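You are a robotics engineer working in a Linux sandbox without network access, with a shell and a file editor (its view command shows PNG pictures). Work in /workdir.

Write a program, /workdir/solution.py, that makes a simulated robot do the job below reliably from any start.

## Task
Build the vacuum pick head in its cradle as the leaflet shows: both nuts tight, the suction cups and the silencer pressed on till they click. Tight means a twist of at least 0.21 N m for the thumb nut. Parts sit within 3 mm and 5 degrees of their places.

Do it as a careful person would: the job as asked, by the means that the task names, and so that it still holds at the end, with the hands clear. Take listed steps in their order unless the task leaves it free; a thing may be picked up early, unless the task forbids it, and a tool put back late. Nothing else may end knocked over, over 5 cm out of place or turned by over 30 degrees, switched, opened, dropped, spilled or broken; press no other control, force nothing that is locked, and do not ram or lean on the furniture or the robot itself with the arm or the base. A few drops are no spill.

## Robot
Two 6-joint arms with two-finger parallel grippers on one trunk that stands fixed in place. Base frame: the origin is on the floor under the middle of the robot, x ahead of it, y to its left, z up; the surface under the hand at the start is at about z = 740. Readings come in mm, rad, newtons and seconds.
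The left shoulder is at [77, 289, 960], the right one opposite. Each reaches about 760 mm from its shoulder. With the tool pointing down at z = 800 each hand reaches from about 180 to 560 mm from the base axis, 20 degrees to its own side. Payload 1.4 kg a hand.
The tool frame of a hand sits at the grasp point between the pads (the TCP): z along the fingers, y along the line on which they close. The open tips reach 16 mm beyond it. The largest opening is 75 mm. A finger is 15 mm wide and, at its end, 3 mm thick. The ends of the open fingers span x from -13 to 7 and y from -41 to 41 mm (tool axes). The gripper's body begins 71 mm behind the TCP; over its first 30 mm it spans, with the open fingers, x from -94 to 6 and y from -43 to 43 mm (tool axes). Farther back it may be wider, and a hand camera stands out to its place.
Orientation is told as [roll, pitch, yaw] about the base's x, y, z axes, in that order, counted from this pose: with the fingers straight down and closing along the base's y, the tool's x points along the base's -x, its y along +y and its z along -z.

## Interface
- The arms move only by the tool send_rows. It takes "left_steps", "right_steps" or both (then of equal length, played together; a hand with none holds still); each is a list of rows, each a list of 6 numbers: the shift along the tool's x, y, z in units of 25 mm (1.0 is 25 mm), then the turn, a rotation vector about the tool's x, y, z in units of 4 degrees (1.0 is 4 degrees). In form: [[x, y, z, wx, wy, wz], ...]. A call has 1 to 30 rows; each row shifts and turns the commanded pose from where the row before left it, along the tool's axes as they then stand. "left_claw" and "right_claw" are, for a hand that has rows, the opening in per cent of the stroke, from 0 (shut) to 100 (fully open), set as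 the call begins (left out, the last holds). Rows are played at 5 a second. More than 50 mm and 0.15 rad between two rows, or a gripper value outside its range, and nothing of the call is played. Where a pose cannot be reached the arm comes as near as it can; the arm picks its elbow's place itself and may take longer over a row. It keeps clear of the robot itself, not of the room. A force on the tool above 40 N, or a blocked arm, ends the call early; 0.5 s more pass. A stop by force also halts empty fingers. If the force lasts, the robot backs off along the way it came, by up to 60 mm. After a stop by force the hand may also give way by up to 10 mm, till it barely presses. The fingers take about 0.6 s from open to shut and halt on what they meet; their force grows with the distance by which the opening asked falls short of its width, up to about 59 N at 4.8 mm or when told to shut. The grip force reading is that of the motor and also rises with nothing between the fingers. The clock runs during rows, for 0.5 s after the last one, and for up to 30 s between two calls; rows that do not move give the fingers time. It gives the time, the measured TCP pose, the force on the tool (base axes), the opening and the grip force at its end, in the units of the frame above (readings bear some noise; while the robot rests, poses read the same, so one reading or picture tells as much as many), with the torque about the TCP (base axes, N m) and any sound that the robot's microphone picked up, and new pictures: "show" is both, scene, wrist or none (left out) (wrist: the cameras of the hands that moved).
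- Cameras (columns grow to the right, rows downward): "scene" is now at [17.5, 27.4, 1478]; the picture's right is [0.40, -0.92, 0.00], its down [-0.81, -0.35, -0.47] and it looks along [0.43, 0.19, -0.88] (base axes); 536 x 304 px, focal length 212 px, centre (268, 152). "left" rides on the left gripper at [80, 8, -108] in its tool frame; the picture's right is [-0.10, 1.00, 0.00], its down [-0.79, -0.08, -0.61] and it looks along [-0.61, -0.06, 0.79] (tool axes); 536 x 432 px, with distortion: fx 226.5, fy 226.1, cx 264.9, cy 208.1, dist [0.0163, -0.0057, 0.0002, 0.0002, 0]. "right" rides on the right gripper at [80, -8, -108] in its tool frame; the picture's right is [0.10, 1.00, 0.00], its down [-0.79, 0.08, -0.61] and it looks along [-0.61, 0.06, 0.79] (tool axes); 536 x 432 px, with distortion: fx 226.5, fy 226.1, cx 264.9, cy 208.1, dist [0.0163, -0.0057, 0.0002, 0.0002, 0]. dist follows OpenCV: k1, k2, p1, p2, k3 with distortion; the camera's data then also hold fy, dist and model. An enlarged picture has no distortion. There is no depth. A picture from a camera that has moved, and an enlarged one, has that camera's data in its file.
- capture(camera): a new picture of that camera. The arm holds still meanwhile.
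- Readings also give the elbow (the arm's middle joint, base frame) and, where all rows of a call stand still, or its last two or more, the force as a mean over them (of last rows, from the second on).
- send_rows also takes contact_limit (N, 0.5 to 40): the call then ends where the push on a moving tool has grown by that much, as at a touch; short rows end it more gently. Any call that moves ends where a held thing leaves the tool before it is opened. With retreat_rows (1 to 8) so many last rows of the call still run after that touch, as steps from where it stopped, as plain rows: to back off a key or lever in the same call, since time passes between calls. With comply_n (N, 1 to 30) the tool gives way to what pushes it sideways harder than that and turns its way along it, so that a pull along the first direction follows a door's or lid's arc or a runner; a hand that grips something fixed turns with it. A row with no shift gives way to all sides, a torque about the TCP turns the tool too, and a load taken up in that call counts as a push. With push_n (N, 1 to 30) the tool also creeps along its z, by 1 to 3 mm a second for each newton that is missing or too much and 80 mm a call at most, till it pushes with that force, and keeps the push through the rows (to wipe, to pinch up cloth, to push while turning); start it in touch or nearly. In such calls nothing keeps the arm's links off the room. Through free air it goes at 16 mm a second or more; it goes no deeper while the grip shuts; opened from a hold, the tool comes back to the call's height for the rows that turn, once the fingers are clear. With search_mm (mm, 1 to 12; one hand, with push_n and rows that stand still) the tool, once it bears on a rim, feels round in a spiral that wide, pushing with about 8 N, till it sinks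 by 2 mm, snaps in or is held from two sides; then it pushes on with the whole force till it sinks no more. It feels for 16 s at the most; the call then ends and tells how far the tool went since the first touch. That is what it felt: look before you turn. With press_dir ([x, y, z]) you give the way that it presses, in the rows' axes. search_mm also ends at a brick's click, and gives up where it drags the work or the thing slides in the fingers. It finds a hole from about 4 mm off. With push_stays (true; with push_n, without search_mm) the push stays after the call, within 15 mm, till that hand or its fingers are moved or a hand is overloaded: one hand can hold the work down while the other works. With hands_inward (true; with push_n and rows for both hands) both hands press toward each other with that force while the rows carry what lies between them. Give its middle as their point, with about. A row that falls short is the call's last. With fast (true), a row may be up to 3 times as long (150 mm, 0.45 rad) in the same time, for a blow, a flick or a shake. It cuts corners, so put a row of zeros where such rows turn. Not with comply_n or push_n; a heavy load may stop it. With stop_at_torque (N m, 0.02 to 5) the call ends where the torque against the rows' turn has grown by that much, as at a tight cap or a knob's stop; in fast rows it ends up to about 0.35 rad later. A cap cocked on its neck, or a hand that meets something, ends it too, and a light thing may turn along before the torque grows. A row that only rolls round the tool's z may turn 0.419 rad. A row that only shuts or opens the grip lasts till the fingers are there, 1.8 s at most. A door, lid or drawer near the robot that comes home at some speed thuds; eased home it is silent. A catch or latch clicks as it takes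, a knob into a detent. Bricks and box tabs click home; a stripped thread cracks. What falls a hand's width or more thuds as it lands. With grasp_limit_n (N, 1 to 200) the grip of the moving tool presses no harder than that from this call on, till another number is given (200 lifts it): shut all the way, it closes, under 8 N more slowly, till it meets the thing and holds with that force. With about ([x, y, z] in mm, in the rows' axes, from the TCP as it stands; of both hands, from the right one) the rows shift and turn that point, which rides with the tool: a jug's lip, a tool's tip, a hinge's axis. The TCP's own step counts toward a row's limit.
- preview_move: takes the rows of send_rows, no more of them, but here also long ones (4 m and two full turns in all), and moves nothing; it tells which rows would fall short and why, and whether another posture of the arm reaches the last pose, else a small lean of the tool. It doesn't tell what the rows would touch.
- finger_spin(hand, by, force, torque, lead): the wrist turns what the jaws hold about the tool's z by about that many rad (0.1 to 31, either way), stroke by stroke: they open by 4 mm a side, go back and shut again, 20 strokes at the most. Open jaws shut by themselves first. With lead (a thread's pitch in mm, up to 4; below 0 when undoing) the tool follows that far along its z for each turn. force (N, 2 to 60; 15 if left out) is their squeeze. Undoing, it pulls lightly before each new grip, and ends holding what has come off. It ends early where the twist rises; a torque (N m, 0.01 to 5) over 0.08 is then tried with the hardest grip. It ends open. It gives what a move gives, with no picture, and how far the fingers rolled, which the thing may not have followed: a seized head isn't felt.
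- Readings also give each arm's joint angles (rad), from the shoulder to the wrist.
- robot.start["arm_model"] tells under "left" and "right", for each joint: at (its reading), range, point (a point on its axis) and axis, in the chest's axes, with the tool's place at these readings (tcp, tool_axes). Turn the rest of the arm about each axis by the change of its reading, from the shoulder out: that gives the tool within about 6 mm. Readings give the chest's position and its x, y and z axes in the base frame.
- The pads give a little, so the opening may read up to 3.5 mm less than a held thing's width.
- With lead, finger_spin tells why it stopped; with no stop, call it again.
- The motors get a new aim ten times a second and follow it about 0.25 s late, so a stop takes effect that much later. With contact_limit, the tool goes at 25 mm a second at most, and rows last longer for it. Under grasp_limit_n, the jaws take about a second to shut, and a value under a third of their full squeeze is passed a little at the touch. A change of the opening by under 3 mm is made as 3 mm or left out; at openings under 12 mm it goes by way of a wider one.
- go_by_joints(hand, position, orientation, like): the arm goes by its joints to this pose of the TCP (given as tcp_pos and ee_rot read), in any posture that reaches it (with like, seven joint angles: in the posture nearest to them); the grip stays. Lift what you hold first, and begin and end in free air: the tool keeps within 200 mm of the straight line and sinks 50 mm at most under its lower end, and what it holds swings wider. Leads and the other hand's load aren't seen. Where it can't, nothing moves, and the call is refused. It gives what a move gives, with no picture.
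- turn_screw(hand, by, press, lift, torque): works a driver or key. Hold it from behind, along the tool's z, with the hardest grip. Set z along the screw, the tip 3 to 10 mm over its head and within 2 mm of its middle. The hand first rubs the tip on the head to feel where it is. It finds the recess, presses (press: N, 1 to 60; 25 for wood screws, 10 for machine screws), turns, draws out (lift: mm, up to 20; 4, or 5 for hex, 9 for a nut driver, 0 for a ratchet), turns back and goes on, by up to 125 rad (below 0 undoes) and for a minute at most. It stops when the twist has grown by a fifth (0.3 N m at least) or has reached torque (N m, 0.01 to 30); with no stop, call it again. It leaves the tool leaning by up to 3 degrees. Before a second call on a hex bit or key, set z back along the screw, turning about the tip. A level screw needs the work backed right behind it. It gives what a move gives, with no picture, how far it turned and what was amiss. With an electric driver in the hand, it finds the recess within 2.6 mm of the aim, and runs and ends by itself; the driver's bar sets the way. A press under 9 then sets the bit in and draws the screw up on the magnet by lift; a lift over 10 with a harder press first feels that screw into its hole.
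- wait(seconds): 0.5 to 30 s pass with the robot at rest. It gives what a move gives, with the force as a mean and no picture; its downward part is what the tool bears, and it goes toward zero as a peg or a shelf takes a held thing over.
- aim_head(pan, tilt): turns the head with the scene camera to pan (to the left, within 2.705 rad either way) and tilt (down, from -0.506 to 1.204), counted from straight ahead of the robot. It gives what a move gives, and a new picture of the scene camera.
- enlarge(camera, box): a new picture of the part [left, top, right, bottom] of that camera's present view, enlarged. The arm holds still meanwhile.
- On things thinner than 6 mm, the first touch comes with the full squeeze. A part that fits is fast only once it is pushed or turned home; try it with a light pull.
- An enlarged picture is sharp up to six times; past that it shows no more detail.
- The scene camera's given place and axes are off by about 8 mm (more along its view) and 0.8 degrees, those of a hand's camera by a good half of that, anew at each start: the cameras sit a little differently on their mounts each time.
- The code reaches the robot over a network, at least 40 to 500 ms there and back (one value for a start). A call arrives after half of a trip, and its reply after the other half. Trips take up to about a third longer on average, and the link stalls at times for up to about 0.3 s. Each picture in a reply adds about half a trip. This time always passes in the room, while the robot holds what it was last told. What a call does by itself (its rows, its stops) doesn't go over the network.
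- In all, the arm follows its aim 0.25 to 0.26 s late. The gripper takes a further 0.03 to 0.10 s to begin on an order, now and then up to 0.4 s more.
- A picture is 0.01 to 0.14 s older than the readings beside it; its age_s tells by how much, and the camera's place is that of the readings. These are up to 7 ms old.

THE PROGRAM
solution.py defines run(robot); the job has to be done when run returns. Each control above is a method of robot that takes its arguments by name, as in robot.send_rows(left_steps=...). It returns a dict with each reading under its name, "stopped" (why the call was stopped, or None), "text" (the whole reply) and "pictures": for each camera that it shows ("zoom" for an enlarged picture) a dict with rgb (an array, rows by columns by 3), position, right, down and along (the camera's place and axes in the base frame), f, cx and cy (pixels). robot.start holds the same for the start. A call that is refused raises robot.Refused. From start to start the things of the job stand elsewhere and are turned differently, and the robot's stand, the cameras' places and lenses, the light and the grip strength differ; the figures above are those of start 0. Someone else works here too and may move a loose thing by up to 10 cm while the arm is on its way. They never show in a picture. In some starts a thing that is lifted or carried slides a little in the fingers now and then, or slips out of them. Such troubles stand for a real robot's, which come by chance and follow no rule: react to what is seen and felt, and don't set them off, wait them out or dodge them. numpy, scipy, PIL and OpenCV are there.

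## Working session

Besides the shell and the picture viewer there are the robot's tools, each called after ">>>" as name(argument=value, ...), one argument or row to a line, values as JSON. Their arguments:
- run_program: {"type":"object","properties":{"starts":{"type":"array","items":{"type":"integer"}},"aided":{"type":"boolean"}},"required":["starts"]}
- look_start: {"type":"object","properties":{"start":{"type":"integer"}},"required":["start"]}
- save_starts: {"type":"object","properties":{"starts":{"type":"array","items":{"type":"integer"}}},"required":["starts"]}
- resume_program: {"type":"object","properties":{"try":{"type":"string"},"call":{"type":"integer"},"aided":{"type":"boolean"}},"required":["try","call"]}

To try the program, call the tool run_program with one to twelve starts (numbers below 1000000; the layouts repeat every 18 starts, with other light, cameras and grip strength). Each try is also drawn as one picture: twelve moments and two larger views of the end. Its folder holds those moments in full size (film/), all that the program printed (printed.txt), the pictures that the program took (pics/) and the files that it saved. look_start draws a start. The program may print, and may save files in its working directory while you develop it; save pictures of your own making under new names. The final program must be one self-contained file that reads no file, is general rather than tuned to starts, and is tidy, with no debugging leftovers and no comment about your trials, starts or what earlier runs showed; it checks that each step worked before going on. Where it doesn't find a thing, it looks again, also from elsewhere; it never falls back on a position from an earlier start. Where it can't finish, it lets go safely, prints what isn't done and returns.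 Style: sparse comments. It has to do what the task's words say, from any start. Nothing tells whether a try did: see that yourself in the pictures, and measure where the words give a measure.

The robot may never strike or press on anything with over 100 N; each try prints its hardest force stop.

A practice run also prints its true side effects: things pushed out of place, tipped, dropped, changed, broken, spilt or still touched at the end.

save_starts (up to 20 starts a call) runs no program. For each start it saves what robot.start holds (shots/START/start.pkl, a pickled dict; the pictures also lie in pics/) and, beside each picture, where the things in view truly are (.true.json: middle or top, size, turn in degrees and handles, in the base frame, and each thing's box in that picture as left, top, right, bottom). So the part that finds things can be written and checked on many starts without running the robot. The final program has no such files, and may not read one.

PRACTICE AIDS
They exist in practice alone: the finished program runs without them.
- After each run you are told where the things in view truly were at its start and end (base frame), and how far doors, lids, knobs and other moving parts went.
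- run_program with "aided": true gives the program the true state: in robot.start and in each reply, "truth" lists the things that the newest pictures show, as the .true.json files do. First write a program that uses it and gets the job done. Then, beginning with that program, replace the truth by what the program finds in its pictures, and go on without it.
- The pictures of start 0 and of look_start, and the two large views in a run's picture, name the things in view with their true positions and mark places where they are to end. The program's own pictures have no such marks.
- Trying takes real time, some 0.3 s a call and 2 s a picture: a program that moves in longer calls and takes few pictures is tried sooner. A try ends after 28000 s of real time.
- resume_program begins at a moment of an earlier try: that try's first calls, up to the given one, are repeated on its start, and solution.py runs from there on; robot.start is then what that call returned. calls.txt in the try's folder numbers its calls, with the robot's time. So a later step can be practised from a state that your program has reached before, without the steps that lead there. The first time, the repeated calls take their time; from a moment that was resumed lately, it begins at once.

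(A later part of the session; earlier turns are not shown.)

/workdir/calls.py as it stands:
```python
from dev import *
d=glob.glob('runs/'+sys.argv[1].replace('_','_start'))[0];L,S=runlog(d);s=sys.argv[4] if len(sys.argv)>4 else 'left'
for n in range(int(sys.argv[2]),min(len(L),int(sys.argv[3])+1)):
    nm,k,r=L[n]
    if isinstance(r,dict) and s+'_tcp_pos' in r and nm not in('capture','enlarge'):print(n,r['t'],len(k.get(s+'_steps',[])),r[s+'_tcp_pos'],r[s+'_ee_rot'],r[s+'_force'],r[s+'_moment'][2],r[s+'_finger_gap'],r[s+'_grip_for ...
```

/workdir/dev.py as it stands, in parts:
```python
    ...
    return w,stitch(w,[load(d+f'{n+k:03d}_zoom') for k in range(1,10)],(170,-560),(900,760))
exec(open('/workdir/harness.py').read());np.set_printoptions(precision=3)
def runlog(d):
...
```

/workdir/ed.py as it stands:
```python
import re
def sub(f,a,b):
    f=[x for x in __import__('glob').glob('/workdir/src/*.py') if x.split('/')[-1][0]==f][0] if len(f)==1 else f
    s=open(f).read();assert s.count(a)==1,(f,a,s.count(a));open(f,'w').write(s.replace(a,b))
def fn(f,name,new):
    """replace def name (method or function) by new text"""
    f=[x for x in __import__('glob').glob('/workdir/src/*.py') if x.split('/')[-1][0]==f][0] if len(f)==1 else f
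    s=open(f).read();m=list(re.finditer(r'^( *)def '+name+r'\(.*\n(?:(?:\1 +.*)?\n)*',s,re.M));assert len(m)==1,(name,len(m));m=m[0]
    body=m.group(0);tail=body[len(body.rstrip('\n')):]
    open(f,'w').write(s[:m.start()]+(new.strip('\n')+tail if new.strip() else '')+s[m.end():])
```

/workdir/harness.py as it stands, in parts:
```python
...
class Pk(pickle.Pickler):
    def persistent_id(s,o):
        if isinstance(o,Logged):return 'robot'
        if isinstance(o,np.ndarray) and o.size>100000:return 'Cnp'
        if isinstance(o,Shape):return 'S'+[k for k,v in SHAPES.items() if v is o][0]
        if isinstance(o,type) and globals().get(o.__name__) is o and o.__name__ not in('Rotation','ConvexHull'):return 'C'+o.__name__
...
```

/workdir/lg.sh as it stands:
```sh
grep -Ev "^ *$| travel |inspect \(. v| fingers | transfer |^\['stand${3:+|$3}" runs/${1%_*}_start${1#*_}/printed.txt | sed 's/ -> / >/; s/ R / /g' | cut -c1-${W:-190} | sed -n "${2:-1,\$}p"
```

>>> run_program(
  starts=[36,45,41,43,46,51,40,52],
  aided=true,
)

```text
start 36: the program ran to its end; ended at 9 s after 13 calls; force stops 0; side effects: none; picture: runs/023_start36/film.png
truly, at the start (base frame, mm): build cradle middle [401.0, 290.0, 764.0], turned -176.0 degrees; carrier bar middle [400.0, 405.0, 782.0], turned 0.0 degrees; vacuum manifold middle [400.0, 480.0, 758.0], turned 0.0 degrees; clamp plate middle [400.0, 555.0, 759.0], turned 0.0 degrees; bronze filter middle [297.0, -184.0, 751.0], turned -43.0 degrees; cup stem middle [534.0, 110.0, 770.0], turned -61.0 degrees; bronze filter middle [450.0, -27.0, 751.0], turned 81.0 degrees; cup stem middle [544.0, 144.0, 770.0], turned -159.0 degrees; bronze filter middle [284.0, -142.0, 751.0], turned -58.0 degrees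; cup stem middle [478.0, 63.0, 770.0], turned 165.0 degrees; bronze filter middle [313.0, -65.0, 751.0], turned -93.0 degrees; cup stem middle [422.0, 83.0, 770.0], turned 42.0 degrees; venturi cartridge middle [546.0, -142.0, 769.0], turned -9.0 degrees; suction cup middle [332.0, 37.0, 758.0], turned 96.0 degrees; suction cup middle [326.0, -129.0, 758.0], turned -148.0 degrees; suction cup middle [400.0, -36.0, 758.0], turned -79.0 degrees
truly, at the end (base frame, mm): build cradle middle [401.0, 290.0, 764.0], turned -176.0 degrees; carrier bar middle [400.0, 405.0, 782.0], turned 0.0 degrees; vacuum manifold middle [400.0, 480.0, 758.0], turned 0.0 degrees; clamp plate middle [400.0, 555.0, 759.0], turned 0.0 degrees; bronze filter middle [297.0, -184.0, 751.0], turned -43.0 degrees; cup stem middle [534.0, 110.0, 770.0], turned -61.0 degrees; bronze filter middle [450.0, -27.0, 751.0], turned 81.0 degrees; cup stem middle [544.0, 144.0, 770.0], turned -159.0 degrees; bronze filter middle [284.0, -142.0, 751.0], turned -58.0 degrees; cup stem middle [478.0, 63.0, 770.0], turned 165.0 degrees; bronze filter middle [313.0, -65.0, 751.0], turned -93.0 degrees; cup stem middle [422.0, 83.0, 770.0], turned 42.0 degrees; venturi cartridge middle [546.0, -142.0, 769.0], turned -9.0 degrees; suction cup middle [332.0, 37.0, 758.0], turned 96.0 degrees; suction cup middle [326.0, -129.0, 758.0], turned -148.0 degrees; suction cup middle [400.0, -36.0, 758.0], turned -79.0 degrees

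start 45: the program ran to its end; ended at 563 s after 457 calls; force stops 0; side effects: head nut0 is still touched; picture: runs/023_start45/film.png
truly, at the start (base frame, mm): build cradle middle [370.0, 250.0, 764.0], turned -90.0 degrees; carrier bar middle [350.0, 455.0, 782.0], turned 0.0 degrees; vacuum manifold middle [350.0, 530.0, 758.0], turned 0.0 degrees; clamp plate middle [350.0, 605.0, 759.0], turned 0.0 degrees; bronze filter middle [255.0, 49.0, 751.0], turned 84.0 degrees; cup stem middle [501.0, -4.0, 770.0], turned -135.0 degrees; bronze filter middle [251.0, -114.0, 751.0], turned 116.0 degrees; cup stem middle [481.0, 220.0, 770.0], turned 173.0 degrees; bronze filter middle [332.0, -22.0, 751.0], turned -33.0 degrees; cup stem middle [438.0, 272.0, 770.0], turned -113.0 degrees; bronze filter middle [302.0, 61.0, 751.0], turned 116.0 degrees; cup stem middle [290.0, 129.0, 770.0], turned -128.0 degrees; venturi cartridge middle [429.0, -120.0, 769.0], turned -58.0 degrees; suction cup middle [417.0, -40.0, 758.0], turned 70.0 degrees; suction cup middle [262.0, 86.0, 758.0], turned -94.0 degrees; suction cup middle [240.0, -69.0, 758.0], turned -46.0 degrees
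truly, at the end (base frame, mm): build cradle middle [370.0, 250.0, 764.0], turned -90.0 degrees; carrier bar middle [370.0, 251.0, 798.0], turned -90.0 degrees; vacuum manifold middle [370.0, 251.0, 796.0], turned -90.0 degrees; clamp plate middle [370.0, 251.0, 812.0], turned -90.0 degrees; cup stem middle [501.0, -4.0, 770.0], turned -135.0 degrees; cup stem middle [369.0, 289.0, 821.0], turned -114.0 degrees; cup stem middle [290.0, 129.0, 770.0], turned -128.0 degrees; venturi cartridge middle [370.0, 251.0, 810.0], turned -14.0 degrees; suction cup middle [369.0, 289.0, 849.0], turned -36.0 degrees; suction cup middle [240.0, -69.0, 758.0], turned -46.0 degrees; suction cup middle [335.0, 19.0, 758.0], turned 117.0 degrees; silencer middle [370.0, 251.0, 838.0], turned -103.0 degrees; thumb nut middle [370.0, 133.0, 824.0], turned -60.0 degrees; thumb nut middle [307.0, -114.0, 754.0], turned 19.0 degrees; kit board middle [350.0, 250.0, 747.0], turned -90.0 degrees; head leaflet middle [645.0, 345.0, 873.0], turned -95.0 degrees

start 41: the program ran to its end; ended at 7 s after 13 calls; force stops 0; side effects: none; picture: runs/023_start41/film.png
truly, at the start (base frame, mm): build cradle middle [477.0, 203.0, 764.0], turned -169.0 degrees; carrier bar middle [500.0, 405.0, 782.0], turned 0.0 degrees; vacuum manifold middle [500.0, 480.0, 758.0], turned 0.0 degrees; clamp plate middle [500.0, 555.0, 759.0], turned 0.0 degrees; bronze filter middle [415.0, -185.0, 751.0], turned -69.0 degrees; cup stem middle [641.0, -13.0, 770.0], turned 23.0 degrees; bronze filter middle [427.0, -144.0, 751.0], turned 15.0 degrees; cup stem middle [699.0, -90.0, 764.0], turned 140.0 degrees; bronze filter middle [530.0, 28.0, 751.0], turned 20.0 degrees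; cup stem middle [661.0, 217.0, 770.0], turned 91.0 degrees; bronze filter middle [380.0, -68.0, 751.0], turned 83.0 degrees; cup stem middle [460.0, 91.0, 770.0], turned 128.0 degrees; venturi cartridge middle [699.0, -146.0, 749.0], turned -87.0 degrees; suction cup middle [440.0, -48.0, 758.0], turned -78.0 degrees; suction cup middle [569.0, -15.0, 758.0], turned 58.0 degrees; suction cup middle [480.0, -41.0, 758.0], turned -61.0 degrees
truly, at the end (base frame, mm): build cradle middle [477.0, 203.0, 764.0], turned -169.0 degrees; carrier bar middle [500.0, 405.0, 782.0], turned 0.0 degrees; vacuum manifold middle [500.0, 480.0, 758.0], turned 0.0 degrees; clamp plate middle [500.0, 555.0, 759.0], turned 0.0 degrees; cup stem middle [641.0, -13.0, 770.0], turned 23.0 degrees; cup stem middle [699.0, -90.0, 764.0], turned 140.0 degrees; bronze filter middle [530.0, 28.0, 751.0], turned 20.0 degrees; bronze filter middle [380.0, -68.0, 751.0], turned 83.0 degrees; cup stem middle [460.0, 91.0, 770.0], turned 128.0 degrees; venturi cartridge middle [699.0, -146.0, 749.0], turned -87.0 degrees; suction cup middle [440.0, -48.0, 758.0], turned -78.0 degrees; suction cup middle [569.0, -15.0, 758.0], turned 58.0 degrees; suction cup middle [480.0, -41.0, 758.0], turned -61.0 degrees; suction cup middle [500.0, -110.0, 758.0], turned -24.0 degrees; silencer middle [567.0, -137.0, 759.0], turned -146.0 degrees; thumb nut middle [401.0, -31.0, 754.0], turned 3.0 degrees

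start 43: the program ran to its end; ended at 6 s after 13 calls; force stops 0; side effects: none; picture: runs/023_start43/film.png
truly, at the start (base frame, mm): build cradle middle [325.0, 232.0, 764.0], turned 174.0 degrees; carrier bar middle [350.0, 455.0, 782.0], turned 0.0 degrees; vacuum manifold middle [350.0, 530.0, 758.0], turned 0.0 degrees; clamp plate middle [350.0, 605.0, 759.0], turned 0.0 degrees; bronze filter middle [241.0, -105.0, 751.0], turned -102.0 degrees; cup stem middle [452.0, 345.0, 770.0], turned -63.0 degrees; bronze filter middle [375.0, 53.0, 751.0], turned -46.0 degrees; cup stem middle [425.0, 16.0, 770.0], turned 151.0 degrees; bronze filter middle [289.0, 0.0, 751.0], turned -3.0 degrees; cup stem middle [541.0, 234.0, 761.0], turned -107.0 degrees; bronze filter middle [351.0, -47.0, 751.0], turned 85.0 degrees; cup stem middle [432.0, -102.0, 770.0], turned 40.0 degrees; venturi cartridge middle [546.0, -146.0, 749.0], turned 90.0 degrees; suction cup middle [228.0, 71.0, 758.0], turned 63.0 degrees; suction cup middle [223.0, -149.0, 758.0], turned -65.0 degrees; suction cup middle [291.0, -68.0, 758.0], turned -17.0 degrees
truly, at the end (base frame, mm): build cradle middle [325.0, 232.0, 764.0], turned 174.0 degrees; carrier bar middle [350.0, 455.0, 782.0], turned 0.0 degrees; vacuum manifold middle [350.0, 530.0, 758.0], turned 0.0 degrees; clamp plate middle [350.0, 605.0, 759.0], turned 0.0 degrees; bronze filter middle [241.0, -105.0, 751.0], turned -102.0 degrees; cup stem middle [452.0, 345.0, 770.0], turned -63.0 degrees; bronze filter middle [375.0, 53.0, 751.0], turned -46.0 degrees; cup stem middle [425.0, 16.0, 770.0], turned 151.0 degrees; bronze filter middle [289.0, 0.0, 751.0], turned -3.0 degrees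; cup stem middle [541.0, 234.0, 761.0], turned -107.0 degrees; bronze filter middle [351.0, -47.0, 751.0], turned 85.0 degrees; cup stem middle [432.0, -102.0, 770.0], turned 40.0 degrees; venturi cartridge middle [546.0, -146.0, 749.0], turned 90.0 degrees; suction cup middle [228.0, 71.0, 758.0], turned 63.0 degrees; suction cup middle [223.0, -149.0, 758.0], turned -65.0 degrees; suction cup middle [291.0, -68.0, 758.0], turned -17.0 degrees

start 46: the program ran to its end; ended at 10 s after 13 calls; force stops 0; side effects: none; picture: runs/023_start46/film.png
truly, at the start (base frame, mm): build cradle middle [390.0, 200.0, 764.0], turned -120.0 degrees; carrier bar middle [400.0, 405.0, 782.0], turned 0.0 degrees; vacuum manifold middle [474.0, 479.0, 758.0], turned -4.0 degrees; clamp plate middle [400.0, 555.0, 759.0], turned 0.0 degrees; bronze filter middle [318.0, -158.0, 751.0], turned 137.0 degrees; cup stem middle [524.0, 223.0, 770.0], turned 96.0 degrees; bronze filter middle [469.0, -86.0, 751.0], turned -18.0 degrees; cup stem middle [547.0, -82.0, 770.0], turned 109.0 degrees; bronze filter middle [395.0, -211.0, 747.0], turned 177.0 degrees; cup stem middle [589.0, 55.0, 752.0], turned -99.0 degrees; bronze filter middle [403.0, -110.0, 751.0], turned -80.0 degrees; cup stem middle [236.0, -168.0, 770.0], turned 39.0 degrees; venturi cartridge middle [515.0, -172.0, 769.0], turned 90.0 degrees; suction cup middle [443.0, -152.0, 758.0], turned 77.0 degrees; suction cup middle [280.0, -149.0, 758.0], turned 73.0 degrees; suction cup middle [329.0, -192.0, 758.0], turned -97.0 degrees
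truly, at the end (base frame, mm): build cradle middle [390.0, 200.0, 764.0], turned -120.0 degrees; carrier bar middle [400.0, 405.0, 782.0], turned 0.0 degrees; vacuum manifold middle [474.0, 479.0, 758.0], turned -4.0 degrees; clamp plate middle [400.0, 555.0, 759.0], turned 0.0 degrees; bronze filter middle [318.0, -158.0, 751.0], turned 137.0 degrees; bronze filter middle [469.0, -86.0, 751.0], turned -18.0 degrees; bronze filter middle [395.0, -211.0, 747.0], turned 177.0 degrees; cup stem middle [589.0, 55.0, 752.0], turned -99.0 degrees; bronze filter middle [403.0, -110.0, 751.0], turned -80.0 degrees; cup stem middle [236.0, -168.0, 770.0], turned 39.0 degrees; venturi cartridge middle [515.0, -172.0, 769.0], turned 90.0 degrees; suction cup middle [443.0, -152.0, 758.0], turned 77.0 degrees; suction cup middle [280.0, -149.0, 758.0], turned 73.0 degrees; suction cup middle [329.0, -192.0, 758.0], turned -97.0 degrees; suction cup middle [295.0, -200.0, 758.0], turned 3.0 degrees; silencer middle [315.0, 14.0, 759.0], turned 106.0 degrees

start 51: the program ran to its end; ended at 7 s after 13 calls; force stops 0; side effects: none; picture: runs/023_start51/film.png
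truly, at the start (base frame, mm): build cradle middle [320.0, 100.0, 764.0], turned -90.0 degrees; carrier bar middle [300.0, 305.0, 782.0], turned 0.0 degrees; vacuum manifold middle [300.0, 380.0, 758.0], turned 0.0 degrees; clamp plate middle [300.0, 455.0, 759.0], turned 0.0 degrees; bronze filter middle [218.0, -272.0, 751.0], turned -113.0 degrees; cup stem middle [486.0, -66.0, 759.0], turned 47.0 degrees; bronze filter middle [299.0, -151.0, 751.0], turned -175.0 degrees; cup stem middle [449.0, -17.0, 770.0], turned 154.0 degrees; bronze filter middle [330.0, -272.0, 751.0], turned -164.0 degrees; cup stem middle [416.0, 25.0, 770.0], turned -105.0 degrees; bronze filter middle [223.0, -67.0, 751.0], turned 93.0 degrees; cup stem middle [498.0, -223.0, 746.0], turned 129.0 degrees; venturi cartridge middle [415.0, -272.0, 769.0], turned 90.0 degrees; suction cup middle [196.0, -151.0, 758.0], turned 51.0 degrees; suction cup middle [315.0, -196.0, 758.0], turned 39.0 degrees; suction cup middle [272.0, -283.0, 758.0], turned 43.0 degrees
truly, at the end (base frame, mm): build cradle middle [320.0, 100.0, 764.0], turned -90.0 degrees; carrier bar middle [300.0, 305.0, 782.0], turned 0.0 degrees; vacuum manifold middle [300.0, 380.0, 758.0], turned 0.0 degrees; clamp plate middle [300.0, 455.0, 759.0], turned 0.0 degrees; cup stem middle [486.0, -66.0, 759.0], turned 47.0 degrees; cup stem middle [449.0, -17.0, 770.0], turned 154.0 degrees; cup stem middle [416.0, 25.0, 770.0], turned -105.0 degrees; cup stem middle [498.0, -223.0, 746.0], turned 129.0 degrees; venturi cartridge middle [415.0, -272.0, 769.0], turned 90.0 degrees; suction cup middle [196.0, -151.0, 758.0], turned 51.0 degrees; suction cup middle [315.0, -196.0, 758.0], turned 39.0 degrees; suction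 cup middle [272.0, -283.0, 758.0], turned 43.0 degrees; suction cup middle [368.0, -188.0, 758.0], turned 165.0 degrees; thumb nut middle [240.0, -204.0, 754.0], turned 131.0 degrees; box leaflet middle [784.0, -365.0, 1493.0], turned -90.0 degrees

start 40: the program ran to its end; ended at 6 s after 13 calls; force stops 0; side effects: none; picture: runs/023_start40/film.png
truly, at the start (base frame, mm): build cradle middle [420.0, 200.0, 764.0], turned -90.0 degrees; carrier bar middle [400.0, 405.0, 782.0], turned 0.0 degrees; vacuum manifold middle [400.0, 480.0, 758.0], turned 0.0 degrees; clamp plate middle [400.0, 555.0, 759.0], turned 0.0 degrees; bronze filter middle [289.0, -181.0, 751.0], turned -156.0 degrees; cup stem middle [575.0, -92.0, 764.0], turned 29.0 degrees; bronze filter middle [379.0, -201.0, 751.0], turned 151.0 degrees; cup stem middle [552.0, 9.0, 770.0], turned -160.0 degrees; bronze filter middle [330.0, 37.0, 751.0], turned -53.0 degrees; cup stem middle [549.0, 178.0, 770.0], turned 31.0 degrees; bronze filter middle [322.0, -9.0, 751.0], turned 171.0 degrees; cup stem middle [323.0, -237.0, 746.0], turned 179.0 degrees; venturi cartridge middle [249.0, -69.0, 769.0], turned -106.0 degrees; suction cup middle [288.0, -91.0, 758.0], turned 148.0 degrees; suction cup middle [464.0, 17.0, 758.0], turned 33.0 degrees; suction cup middle [370.0, -161.0, 758.0], turned -49.0 degrees
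truly, at the end (base frame, mm): build cradle middle [420.0, 200.0, 764.0], turned -90.0 degrees; carrier bar middle [400.0, 405.0, 782.0], turned 0.0 degrees; vacuum manifold middle [400.0, 480.0, 758.0], turned 0.0 degrees; clamp plate middle [400.0, 555.0, 759.0], turned 0.0 degrees; cup stem middle [575.0, -92.0, 764.0], turned 29.0 degrees; bronze filter middle [379.0, -201.0, 751.0], turned 151.0 degrees; bronze filter middle [330.0, 37.0, 751.0], turned -53.0 degrees; cup stem middle [549.0, 178.0, 770.0], turned 31.0 degrees; bronze filter middle [322.0, -9.0, 751.0], turned 171.0 degrees; cup stem middle [323.0, -237.0, 746.0], turned 179.0 degrees; venturi cartridge middle [249.0, -69.0, 769.0], turned -106.0 degrees; suction cup middle [288.0, -91.0, 758.0], turned 148.0 degrees; suction cup middle [464.0, 17.0, 758.0], turned 33.0 degrees; suction cup middle [370.0, -161.0, 758.0], turned -49.0 degrees; suction cup middle [423.0, -10.0, 758.0], turned -85.0 degrees; silencer middle [435.0, -102.0, 759.0], turned 104.0 degrees

start 52: the program ran to its end; ended at 6 s after 13 calls; force stops 0; side effects: none; picture: runs/023_start52/film.png
truly, at the start (base frame, mm): build cradle middle [255.0, 214.0, 764.0], turned -85.0 degrees; carrier bar middle [300.0, 405.0, 782.0], turned 0.0 degrees; vacuum manifold middle [300.0, 480.0, 758.0], turned 0.0 degrees; clamp plate middle [300.0, 555.0, 759.0], turned 0.0 degrees; bronze filter middle [298.0, -153.0, 751.0], turned 155.0 degrees; cup stem middle [446.0, -71.0, 770.0], turned -77.0 degrees; bronze filter middle [194.0, -169.0, 751.0], turned 28.0 degrees; cup stem middle [436.0, 205.0, 770.0], turned -153.0 degrees; bronze filter middle [237.0, -186.0, 751.0], turned 6.0 degrees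; cup stem middle [426.0, 110.0, 770.0], turned -21.0 degrees; bronze filter middle [355.0, 20.0, 751.0], turned -20.0 degrees; cup stem middle [462.0, -143.0, 770.0], turned -38.0 degrees; venturi cartridge middle [441.0, -184.0, 769.0], turned 80.0 degrees; suction cup middle [264.0, -143.0, 758.0], turned 78.0 degrees; suction cup middle [299.0, -48.0, 758.0], turned 88.0 degrees; suction cup middle [286.0, -94.0, 758.0], turned -60.0 degrees
truly, at the end (base frame, mm): build cradle middle [255.0, 214.0, 764.0], turned -85.0 degrees; carrier bar middle [300.0, 405.0, 782.0], turned 0.0 degrees; vacuum manifold middle [300.0, 480.0, 758.0], turned 0.0 degrees; clamp plate middle [300.0, 555.0, 759.0], turned 0.0 degrees; bronze filter middle [298.0, -153.0, 751.0], turned 155.0 degrees; cup stem middle [446.0, -71.0, 770.0], turned -77.0 degrees; bronze filter middle [194.0, -169.0, 751.0], turned 28.0 degrees; bronze filter middle [237.0, -186.0, 751.0], turned 6.0 degrees; cup stem middle [426.0, 110.0, 770.0], turned -21.0 degrees; bronze filter middle [355.0, 20.0, 751.0], turned -20.0 degrees; cup stem middle [462.0, -143.0, 770.0], turned -38.0 degrees; venturi cartridge middle [441.0, -184.0, 769.0], turned 80.0 degrees; suction cup middle [264.0, -143.0, 758.0], turned 78.0 degrees; suction cup middle [299.0, -48.0, 758.0], turned 88.0 degrees; suction cup middle [286.0, -94.0, 758.0], turned -60.0 degrees; suction cup middle [364.0, -55.0, 758.0], turned 94.0 degrees
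```

```bash
cd /workdir; sh lg.sh 023_36 | tail -12; W=170 sh lg.sh 023_45 '1,400' 'examine|reach|locate| look |inspect' | sed 's/(readings bear.*//' | cut -c1-150
```

```text
    self.seek(lambda: list(filter(self.missing, SMALL)), self.gather(view, self.AREA, SMALL), looks=6)
    ~~~~~~~~~^^^^^^^^^^^^^^^^^^^^^^^^^^^^^^^^^^^^^^^^^^^^^^^^^^^^^^^^^^^^^^^^^^^^^^^^^^^^^^^^^^^^^^^^^
  File "solution.py", line 1425, in seek
    guesses = self.scan(*postures[k], wanted, guesses)
  File "solution.py", line 2144, in g
    if snap and not any(isinstance(x,View) for x in a):SNAPS.append((name,n,dumps((self,a,k))))
                                                                            ~~~~~^^^^^^^^^^^^
  File "solution.py", line 2126, in dumps
    f=io.BytesIO();Pk(f).dump(o);return f.getvalue()
                   ~~~~~~~~~~^^^
AttributeError: Can't get local object 'Stock.survey.<locals>.<lambda>'
real 134 cpu 37
1-13 survey () > t=4.9 24s
[] {}
  14-27 pick (L bar[343.2,452.6,800.5]/1.7 g0) >  
 14-27 fetch  >L  
  30-31 sight  >0.80 off [-0.6,-9.2,31.4] tilt [-0.3,0.5] grip [0.7,0.4,24.8] [1.5,0.7] 
 28-31 bring  >  
  34-35 sight  >0.81 off [-1.2,-4.0,10.4] tilt [0.1,6.1] grip [0.5,0.4,25.8] [1.3,0.8] 
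  36-36 work  >3.94 off [-0.4,-2.2,3.9] F [-3.7,-0.2,6.0]  
  37-38 sight  >0.80 off [0.2,-2.1,4.4] tilt [-0.7,1.4] grip [0.6,0.4,26.1] [1.0,0.7] 
  43-44 sight  >0.84 off [3.7,4.6,8.9] tilt [-1.1,-5.5] grip [0.0,-0.0,27.7] [0.6,1.0] 
  45-45 work  >-0.24 off [-2.6,-1.0,-0.2] F [5.6,-0.9,1.3]  
  46-47 sight  >0.87 off [0.2,-0.4,-1.1] tilt [-0.2,0.4] grip [0.2,0.0,28.2] [-0.3,1.0] 
 32-47 lay_bar (L bar[368.0,248.2,762.0]) >  
  50-50 check  >0.22  
 50-50 seated  >True  
14-50 attempt (bar (0 0 16) 6) > t=68.4 
  51-58 pick (L manifold[343.8,526.1,795.9]/1.4 g0) >  
 51-58 fetch  >L  
the manifold slipped out of the fingers
  62-61 stayed (L manifold[381.6,444.9,865.4] manifold[368.0,248.2,784.0]) >False  
  62-71 search (manifold [381.6,444.9,865.4]) >  4s
 60-71 recover (manifold[368.0,248.2,784.0]) >  4s
  72-79 pick (L manifold[367.8,474.0,796.7]/1.0 g0) >  
 72-79 fetch  >L  
  82-83 sight  >0.89 off [5.8,-1.5,72.0] tilt [-0.1,-0.4] grip [-1.3,-0.1,23.2] [-0.2,0.4] 
 80-83 bring  >  
  85-86 sight  >0.88 off [1.2,0.2,57.5] tilt [-0.1,0.0] grip [-1.3,-0.1,23.3] [-0.3,0.4] 
  87-87 work  >42.17 off [-1.9,0.8,42.2] F [3.8,-1.7,-3.5]  
 84-87 enter  >  
  88-88 work  >26.47 off [-1.2,-0.6,26.5] F [1.6,0.4,-0.4]  
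  89-89 work  >9.58 off [-0.7,0.0,9.6] F [0.4,-1.1,-0.9]  
  90-90 work  >-1.64 off [-0.1,0.3,-1.6] F [-0.4,-1.9,1.9]  
  91-92 sight  >0.88 off [0.7,0.3,-1.3] tilt [-0.1,-0.5] grip [-1.3,-0.2,23.3] [-0.3,0.7] 
 88-92 feed  >  
  95-95 check  >-1.52  
 95-95 seated  >True  
51-95 attempt (manifold (0 0 38) 50) > t=118.4 6s
  96-106 pick (L filter[299.9,59.7,780.1]/1.2 g0) >  
 96-106 fetch  >L  
  109-109 sight  >0.87 off [-2.1,-3.6,23.6] tilt [-0.6,0.8] grip [-0.7,-0.1,19.8] [-0.8,-0.0] 
 107-109 bring  >  
  114-114 sight  >0.87 off [0.3,1.7,6.8] tilt [0.1,-0.6] grip [-0.3,-0.0,19.4] [-1.0,-0.0] 
  117-117 sight  >0.88 off [-0.6,-0.2,6.8] tilt [0.3,-0.3] grip [-0.3,-0.0,19.4] [-1.0,-0.1] 
  118-118 work  >1.72 off [-1.3,0.3,1.7] F [0.9,0.0,4.5]  
  119-119 sight  >0.94 off [0.1,1.3,2.9] tilt [0.1,-1.2] grip [0.6,0.2,18.5] [-2.0,-0.4] 
  125-125 sight  >0.94 off [-0.6,-2.5,5.7] tilt [0.4,0.7] grip [-0.3,-0.0,19.4] [-0.9,-0.2] 
  127-127 sight  >0.93 off [-0.7,-2.5,5.8] tilt [0.5,0.6] grip [-0.3,-0.0,19.4] [-1.0,-0.1] 
  129-129 sight  >0.88 off [-0.5,0.1,6.7] tilt [0.5,0.3] grip [-0.3,-0.0,19.4] [-1.0,-0.1] 
  130-130 work  >1.42 off [-0.2,0.8,1.4] F [-0.2,0.2,2.9]  
  131-131 sight  >0.94 off [-0.2,0.9,2.1] tilt [-0.1,-0.4] grip [-0.1,0.0,19.2] [-1.2,-0.2] 
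  135-135 sight  >0.93 off [-1.0,-2.4,5.9] tilt [0.2,0.3] grip [-0.3,-0.0,19.4] [-0.9,-0.2] 
  136-136 work  >2.92 off [-1.2,-3.8,2.9] F [-1.6,0.3,4.5]  
  137-137 sight  >0.90 off [-1.0,-5.1,2.9] tilt [0.3,0.4] grip [-0.4,-0.1,19.4] [-0.9,0.1] 
  143-143 sight  >0.91 off [-0.6,1.4,8.3] tilt [0.1,0.3] grip [-0.3,-0.0,19.3] [-0.8,0.1] 
  144-144 work  >1.11 off [-0.3,1.0,1.1] F [-2.1,0.9,4.0]  
  145-145 sight  >0.95 off [0.1,0.9,1.8] tilt [0.1,0.1] grip [-0.3,-0.0,19.3] [-0.9,0.2] 
 110-145 enter  >  
   filter px 57.95898990481022 0.0
 149-149 seated  >True  
96-149 attempt (filter (38.00 0 40.50) 21.50) > t=172.1 
  150-157 pick (L stem[433.3,268.6,775.7]/1.2 g0) >  
 150-157 fetch  >L  
  160-160 sight  >0.80 off [-4.1,-5.6,31.4] tilt [0.1,0.4] grip [0.6,-0.0,38.5] [-0.8,-0.1] 
 158-160 bring  >  
  165-165 sight  >0.80 off [-0.4,1.0,13.4] tilt [0.1,-0.0] grip [0.6,-0.0,38.5] [-0.9,0.0] 
  166-166 work  >3.11 off [-0.3,1.1,3.1] F [1.5,0.4,1.6]  
 161-166 enter  >  
  167-167 work  >0.31 off [-0.5,0.9,0.3] F [2.8,0.1,9.7]  
  168-168 sight  >0.79 off [0.4,1.5,1.8] tilt [0.3,-0.4] grip [1.3,0.1,38.0] [-1.1,-0.0] 
  169-169 work  >1.83 off [0.5,1.6,1.8] F [0.3,-0.1,10.2]  
  170-170 sight  >0.77 off [-0.1,0.9,1.7] tilt [0.1,0.6] grip [1.0,0.0,37.8] [-0.6,0.1] 
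 167-170 feed  >  
  174-174 check  >1.64  
 174-174 seated  >True  
150-174 attempt (stem (38.00 0 50.50) 11.50) > t=198.6 
  175-187 pick (L cartridge[424.8,-120.9,772.2] g20) >  
 175-187 fetch  >L  
  190-190 sight  >0.81 off [-7.1,-7.8,44.4] tilt [0.2,0.3] grip [6.4,-0.3,38.4] [-19.3,0.5] 
 188-190 bring  >  
  195-195 sight  >0.85 off [1.1,0.1,23.3] tilt [-0.4,-1.8] grip [6.1,-0.4,39.6] [-20.7,0.4] 
  196-196 work  >12.99 off [0.4,0.4,13.0] F [2.5,-0.5,-0.6]  
 191-196 enter  >  
  197-197 work  >-0.12 off [0.6,0.2,-0.1] F [0.8,0.7,12.4]  
  198-198 sight  >0.85 off [2.6,8.9,2.5] tilt [-1.7,-8.4] grip [15.3,-0.0,33.6] [-28.4,0.3] 
  199-199 work  >!a move was refused: row 1 steps farther than a row can; nothing moved ? 
 197-199 feed  >!a move was refused: row 1 steps farther than a row can; nothing moved  
a move was refused: row 1 steps farther than a row can; nothing moved
   202-212 put_down (L cartridge[434.0,492.0,746.0]) >  
  202-212 put_back (L) >  
 200-222 recover (cartridge[368.0,248.2,786.5]) >  2s
  223-231 pick (L cartridge[430.7,491.7,774.4]/2.0 g0) >  
 223-231 fetch  >L  
  234-234 sight  >0.94 off [0.9,-3.1,40.7] tilt [0.1,0.6] grip [-2.1,0.1,41.8] [-0.6,-0.4] 
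 232-234 bring  >  
  236-236 sight  >0.91 off [0.7,-1.2,25.4] tilt [-0.1,-0.5] grip [-2.6,-0.1,43.0] [-1.3,-0.4] 
  237-237 work  >15.84 off [-0.2,-0.7,15.8] F [-1.5,0.5,1.1]  
 235-237 enter  >  
  238-238 work  >-1.14 off [0.2,-1.2,-1.1] F [2.2,-0.7,5.7]  
  239-239 sight  >0.89 off [0.3,2.1,-0.0] tilt [-0.9,-2.9] grip [0.6,0.6,42.1] [-4.6,-1.0] 
 238-239 feed  >  
  243-243 check  >0.91  
 243-243 seated  >True  
175-243 attempt (cartridge (0 0 40.50) 21.50) > t=275.3 6s
  244-255 pick (L plate[344.3,598.7,800.5]/1.5 g0) >  
 244-255 fetch  >L  
  258-259 sight  >0.88 off [0.6,-0.7,60.9] tilt [0.7,1.0] grip [0.4,-0.0,16.7] [-0.4,0.1] 
 256-259 bring  >  
 261-262 sight  >0.88 off [1.5,1.0,43.2] tilt [-0.1,0.1] grip [0.4,-0.1,16.7] [-0.4,0.1] 
 265-266 sight  >0.89 off [1.6,0.8,41.9] tilt [-0.2,-0.0] grip [0.4,-0.0,16.7] [-0.4,-0.0] 
 268-269 sight  >0.89 off [1.7,0.6,41.6] tilt [-0.2,-0.2] grip [0.4,-0.0,16.7] [-0.4,0.1] 
  272-273 sight  >0.89 off [0.9,-0.2,32.5] tilt [0.1,-0.1] grip [0.4,-0.0,16.7] [-0.4,0.1] 
  274-274 work  >19.33 off [-1.5,0.0,19.3] F [3.2,-1.0,-2.1]  
 270-274 enter  >  
  275-275 work  >7.01 off [-1.0,-0.9,7.0] F [0.3,-0.5,3.8]  
  276-276 work  >6.00 off [-0.7,-0.9,6.0] F [1.0,-1.3,9.1]  
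  277-278 sight  >0.86 off [0.8,-0.8,6.9] tilt [-0.1,0.5] grip [0.8,0.1,16.3] [-0.4,-0.1] 
  279-279 work  >-0.21 off [-1.5,-0.4,-0.2] F [-0.3,0.0,4.4]  
  280-281 sight  >0.83 off [0.6,-0.5,-0.4] tilt [-0.4,0.2] grip [0.8,0.2,16.1] [-0.9,-0.0] 
 275-281 feed  >  
  285-285 check  >-1.89  
 285-285 seated  >True  
244-285 attempt (plate (0 0 62) 26) > t=316.3 2s
  286-297 pick (L nut[254.4,2.4,780.8] g0) >  
 286-297 fetch  >L  
  300-300 sight  >0.93 off [-1.9,-1.8,42.5] tilt [-0.4,0.1] grip [0.1,0.1,18.0] [-0.6,0.2] 
 298-300 bring  >  
  303-303 sight  >0.97 off [-0.3,-0.5,23.6] tilt [0.1,0.3] grip [0.2,0.1,17.9] [-0.6,0.2] 
  304-304 work  >9.19 off [-0.7,-0.5,9.2] F [-1.6,0.5,1.3]  
 301-304 enter  >  
  309-309 check  >8.34  
  312-312 check  >9.40  
  315-315 check  >8.16  
  317-317 check  >8.35  
   stroke 0 8.35 0.08 27.5 12 [-1.6,-3.4,-0.7] [3.0,-4.6,0.6] 362.9 
  322-322 check  >7.60  
   stroke 1 7.60 0.12 29.4 12 [-1.1,-2.8,-0.6] [2.1,-2.6,1.5] 371.9 
  327-327 check  >6.65  
   stroke 2 6.65 0.1 27.4 12 [-2.1,-3.9,-0.1] [1.3,-3.6,-1.6] 381.7 
  332-332 check  >6.10  
   stroke 3 6.10 0.07 29.1 12 [0.9,-1.8,-0.6] [4.2,-3.5,-0.3] 391.9 
  338-338 check  >5.22  
   stroke 4 5.22 0.12 29.3 12 [-0.2,-2.3,0.6] [1.5,-2.2,-1.6] 403.1 
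  343-343 check  >4.38  
   stroke 5 4.38 0.11 27.5 12 [0.2,-2.0,0.3] [2.4,-4.2,-1.5] 412.1 
  348-348 check  >3.73  
   stroke 6 3.73 0.07 29.4 12 [0.7,-2.0,-0.3] [3.2,-2.9,-0.9] 421.5 
  354-354 check  >2.88  
   stroke 7 2.88 0.07 29.0 12 [0.4,-2.0,0.7] [0.5,-1.9,0.7] 431.6 
  359-359 check  >2.24  
   stroke 8 2.24 0.07 27.5 12 [0.3,-2.1,-0.0] [0.8,-2.0,0.4] 440.6 
  364-364 check  >1.45  
   stroke 9 1.45 0.11 29.3 12 [0.1,-1.7,-0.0] [0.8,-2.6,-0.5] 450.0 
  369-369 check  >0.75  
   stroke 10 0.75 -0.09 27.4 6 [4.6,-4.5,0.7] [0.4,0.8,0.2] 458.5 stopped in row 7 (left hand): the torque grew by the amount asked; the commanded pos
   torque 0.05 0.023 0.15 28.5 [-1.9,-0.6,0.9] 
   torque 0.086 0.06 0.15 28.5 [-2.8,1.1,0.7] 
   torque 0.123 0.1 0.06 28.2 [-2.7,0.0,0.3] 
   torque 0.17 0.162 -0.05 27.5 [-2.2,0.9,-0.7] 
   torque 0.22 0.199 0.07 27.4 [-2.6,0.7,0.0] 
   torque 0.266 0.231 0.27 27.2 [-3.0,0.8,0.7] 
   torque 0.288 0.243 0.26 27.2 [-2.2,-0.8,0.1] 
   torque 0.31 0.267 0.32 27.0 [-3.2,0.0,-0.5] 
   torque 0.325 0.274 0.35 27.0 [-2.7,-1.1,0.5] 
   torque 0.336 0.283 0.35 27.0 [-2.9,-0.3,0.6] 
   torque 0.348 0.288 0.35 27.2 [-2.5,-0.1,-0.6] 
   torque 0.359 0.301 0.35 27.2 [-3.4,-1.1,0.1] 
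   torque 0.37 0.321 0.36 27.2 [-5.1,-0.2,-0.5] 
   torque 0.38 0.327 0.37 27.2 [-4.1,-0.1,0.3] 
 307-391 tighten (L nut[368.8,130.2,816.7] nut[368.8,130.2,816.0]) >  3s
286-393 attempt (nut (-118.00 0 70) 18) > t=482.2 4s
  394-406 pick (L silencer[246.6,-147.2,775.5]/3.9 g10) >  
 394-406 fetch  >L  
  409-409 sight  >0.92 off [-2.1,-0.1,33.4] tilt [0.1,0.1] grip [-0.4,0.2,15.2] [-4.8,0.4] 
 407-409 bring  >  
   414-414 sight  >0.91 off [1.2,0.9,12.4] tilt [-0.3,-0.1] grip [-0.3,0.2,15.1] [-4.9,0.2] 
   415-415 work  >3.33 off [1.1,0.3,3.3] F [0.8,0.3,2.9]  
  410-415 enter  >  
  416-416 work  >2.75 off [0.4,0.7,2.8] F [-1.3,-0.5,7.8]  
  417-417 work  >0.39 off [-0.3,2.0,0.4] F [-3.3,0.4,18.4] heard: snap 
 410-417 press  >  
  421-421 check  >0.24  
 421-421 seated  >True  
394-421 attempt (silencer (0 0 79) 8.50) > t=518.5 2s
  422-429 pick (L cup[259.4,82.2,777.9] g0) >  
 422-429 fetch  >L  
  432-432 sight  >0.92 off [0.2,-3.5,35.2] tilt [-0.3,1.1] grip [-2.8,-0.3,25.8] [-0.1,-0.1] 
 430-432 bring  >  
   437-437 sight  >0.94 off [1.5,0.5,13.2] tilt [0.1,0.1] grip [-1.9,-0.2,24.6] [-0.1,0.0] 
   441-441 sight  >0.95 off [0.5,0.7,10.7] tilt [0.1,-0.2] grip [-1.9,-0.2,24.6] [-0.1,-0.0] 
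   442-442 work  >-0.67 off [0.6,1.0,-0.7] F [1.1,0.4,1.0]  
  433-442 enter  >  
  443-443 work  >-2.05 off [-0.1,-0.3,-2.0] F [4.6,-0.1,9.1]  
  444-444 work  >-4.06 off [0.6,-0.5,-4.1] F [1.6,-0.1,16.4] heard: snap 
 433-444 press  >  
  448-448 check  >-1.79  
 448-448 seated  >True  
422-448 attempt (cup (38.00 0 91) 8.50) > t=550.9 3s
5 [364.7,129.2,835.8] [2.0,1.4,-0.7]
10 [362.8,128.4,835.8] [10.0,-0.6,0.0]
15 [367.9,128.8,835.9] [1.6,0.6,0.8]
Traceback (most recent call last):
  File "solution.py", line 1066, in play
    reply = self.take(self.robot.send_rows(**{self.side + "_steps": self.rows(postures[k:k + 30])}, **options))
                      ~~~~~~~~~~~~~~~~~~~~^^^^^^^^^^^^^^^^^^^^^^^^^^^^^^^^^^^^^^^^^^^^^^^^^^^^^^^^^^^^^^^^^^^^
  File "solution.py", line 2114, in call
    try:r=getattr(s.r,name)(**k)
          ~~~~~~~~~~~~~~~~~^^^^^
Refused: row 1 steps farther than a row can; nothing moved
During handling of the above exception, another exception occurred:
Traceback (most recent call last):
  File "solution.py", line 2160, in harness
    try:f(r)
        ~^^^
  File "solution.py", line 2192, in job
    for f in(5,10,15,20):a.play([a.q+a.strain(a.q,g*cr.R[:,1])[0] for g in(f-4,f-2,f)],fast=True);print(f,short(a.reading[0]),short(a.force))
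                         ~~~~~~^^^^^^^^^^^^^^^^^^^^^^^^^^^^^^^^^^^^^^^^^^^^^^^^^^^^^^^^^^^^^^^^^^
  File "solution.py", line 1069, in play
    raise Failed(f"a move was refused: {refusal}")
<run_path>.Failed: a move was refused: row 1 steps farther than a row can; nothing moved
real 1230 cpu 52
```

```bash
cd /workdir && cat show.py; python show.py 023_45 198 239 414 437 145 174 2>&1 | tail
```

```text
"""show.py rundir n [n...]: re-run the vision step that began at call n, with overlay. n suffixed r: raw"""
from dev import *
d=glob.glob('runs/'+sys.argv[1].replace('_','_start'))[0];L,S=runlog(d);ims=[]
V=[];_v=Arm.view
def view(s,p):V.append(_v(s,p));return V[-1]
Arm.view=view;K=float(os.environ.get("K",1));_f=Bench.from_above
def fa(s,*a):V.append(_f(s,*a));return V[-1]
Bench.from_above=fa
for a in sys.argv[2:]:
    n=int(a.strip("r"));V.clear()
    names=[s[0] for s in S if s[1]==n and s[0] in('locate','look','inspect','sight','check','verify')]
    if a.endswith('r') or not names:ims.append(label(np.array(Image.open(picfile(d,L,n)).convert('RGB')),n));continue
    b,args,k=snapat(d,names[-1],n);r=getattr(b,names[-1])(*args,**k);print(n,names[-1],short(args),short(r))
    for v in V:ims.append(label(draw(v,[t for t in b.things if t.kind!="stand"],b.blockers(),k=K,spacing=6),n))
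grid(ims,min(3,len(ims)) if len(ims)!=4 else 2)
Traceback (most recent call last):
  File "/workdir/show.py", line 13, in <module>
    b,args,k=snapat(d,names[-1],n);r=getattr(b,names[-1])(*args,**k);print(n,names[-1],short(args),short(r))
             ~~~~~~^^^^^^^^^^^^^^^
  File "/workdir/dev.py", line 80, in snapat
    return loads([s for s in S if s[0]==name and s[1]==n][-1][2],r)
  File "<string>", line 24, in loads
  File "<string>", line 23, in <lambda>
KeyError: 'Dev'
```

View /workdir/tmp/a.png

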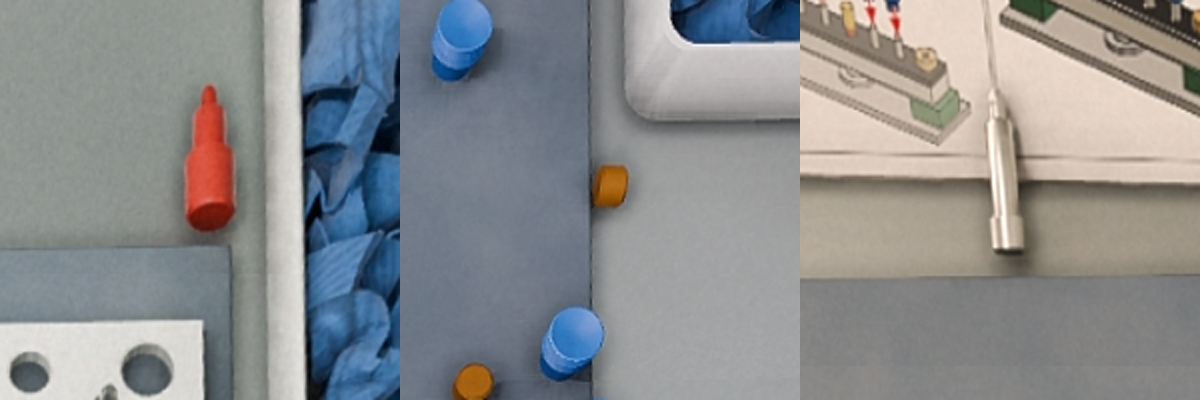

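```bash
cd /workdir && echo "Dev=Job" >> dev.py && python - <<'EOF'
from ed import *
sub('harness.py',"        if isinstance(o,Logged):return 'robot'\n","        if isinstance(o,Logged):return 'robot'\n        if type(o).__name__=='function' and '<' in o.__qualname__:return 'Cnp'\n")
EOF
python show.py 023_45 198 239 414 437 145 174 2>&1 | tail
```

```text
198 sight (L cartridge[368.0,248.2,786.5]) 0.85
239 sight (L cartridge[368.0,248.2,786.5]) 0.89
414 sight (L silencer[368.0,248.2,825.0]) 0.91
437 sight (L cup[367.8,286.2,837.0]) 0.94
145 sight (L filter[367.8,286.2,804.3]) 0.95
174 check (L stem[367.8,286.2,798.1] stem[367.8,286.2,796.5]) 1.64
```

View /workdir/tmp/a.png

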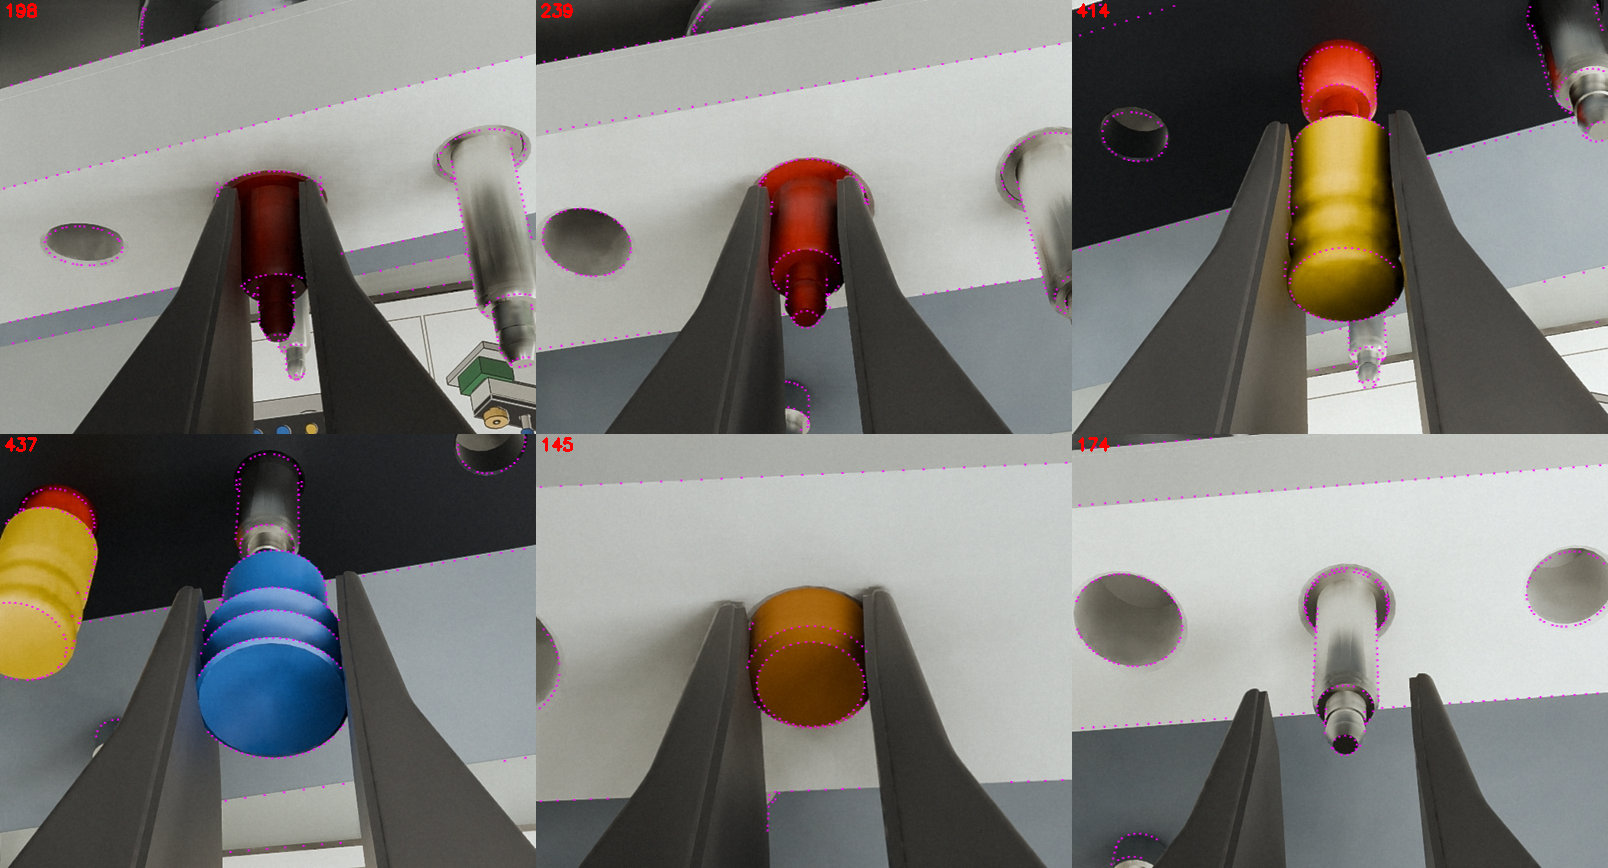

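```bash
cd /workdir && grep -v "^ *$" runs/023_start45/printed.txt | awk '{split($1,a,"-"); n=a[1]+0; if((n>=96&&n<=106)||(n>=286&&n<=297)||(n>=394&&n<=406)||(n>=422&&n<=429))print}' | grep -v "fetch\|attempt\|travel" | cut -c1-130; python calls.py 023_45 394 406 | cut -c1-130;  python show.py 023_45 395 396 97 98 287 288
```

```text
   97-97 locate  -> v0.81  
   98-98 look (L filter[300.4,57.2,746.2]) -> True 0.97 
   99-99 reach  ->  [-0.2,-0.5,1.2] 
   100-103 reach  ->  [0.5,-0.1,0.3] 
   104-104 fingers (0 15) ->  13.0 
   106-106 inspect  ->  0.99 grip [-0.7,-0.1,19.8] [-0.7,0.0] 
  96-106 pick (L filter[299.9,59.7,780.1]/1.2 g0) ->   
   287-287 locate  -> v0.80  
   288-288 look (L nut[252.7,2.1,746.4]) -> True 0.77 
   289-289 reach  ->  [0.8,0.2,0.0] 
   290-294 reach  ->  [0.6,-0.1,-0.4] 
   295-295 fingers (0 200) ->  28.5 
   297-297 inspect  ->  0.96 grip [-0.1,0.0,18.2] [-0.3,0.1] 
  286-297 pick (L nut[254.4,2.4,780.8] g0) ->   
   395-395 locate  -> v0.86  
   396-396 look (L silencer[249.5,-152.5,746.3]) -> True 0.90 
   397-398 reach  ->  [-0.3,1.1,-1.3] 
   399-403 reach  ->  [-0.6,1.3,-2.4] 
   404-404 fingers (0 45) ->  15.0 
   406-406 inspect  ->  0.91 grip [-0.8,0.1,15.8] [-5.3,-0.1] 
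  394-406 pick (L silencer[246.6,-147.2,775.5]/3.9 g10) ->   
   423-423 locate  -> v0.76  
   424-424 look (L cup[260.6,83.4,745.6]) -> True 0.99 
   425-425 reach  ->  [-0.5,-1.5,-0.3] 
   426-426 reach  ->  [-0.5,-0.7,0.6] 
   427-427 fingers (0 32) ->  17.8 
   429-429 inspect  ->  0.99 grip [-3.0,-0.4,26.2] [-0.3,0.0] 
  422-429 pick (L cup[259.4,82.2,777.9] g0) ->   
394 487.5 21 [245.9, -153.3, 822.3] [0.017, -0.204, -1.461] [-2.4, 6.8, -0.1] -0.03 30.2 0.0  
397 489.5 5 [247.4, -156.5, 797.7] [0.024, -0.209, -1.466] [2.6, -4.4, 1.3] 0.06 30.2 0.0  
398 490.5 2 [245.3, -153.1, 793.1] [0.024, -0.197, -1.466] [1.6, -3.1, -0.5] -0.06 30.2 0.1  
399 491.8 4 [244.9, -153.3, 769.3] [0.026, -0.201, -1.47] [1.6, -2.8, 1.1] 0.0 30.2 0.0  
400 492.8 2 [244.7, -153.3, 768.4] [0.026, -0.201, -1.47] [-3.1, 8.7, 0.1] -0.03 30.2 0.0  
401 493.7 2 [246.4, -153.7, 769.1] [0.028, -0.204, -1.466] [-3.5, 8.6, -0.3] 0.02 30.2 0.1  
402 494.7 2 [245.0, -154.3, 770.1] [0.028, -0.203, -1.47] [1.4, -3.3, -0.2] -0.02 30.2 0.1  
403 495.6 2 [245.0, -153.0, 768.8] [0.028, -0.201, -1.468] [2.6, -2.9, 0.4] -0.03 30.2 0.1  
404 497.4 6 [244.3, -152.5, 766.6] [0.026, -0.201, -1.468] [1.2, -1.5, -0.3] 0.03 15.0 40.2  
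405 499.0 5 [242.9, -148.3, 791.7] [0.024, -0.188, -1.468] [1.4, 0.2, -2.2] 0.0 15.0 39.8  
395 locate (L) v0.86
396 look (L silencer[249.5,-152.5,746.3]) True
97 locate (L) v0.81
98 look (L filter[300.4,57.2,746.2]) True
287 locate (L) v0.80
288 look (L nut[252.7,2.1,746.4]) True
```

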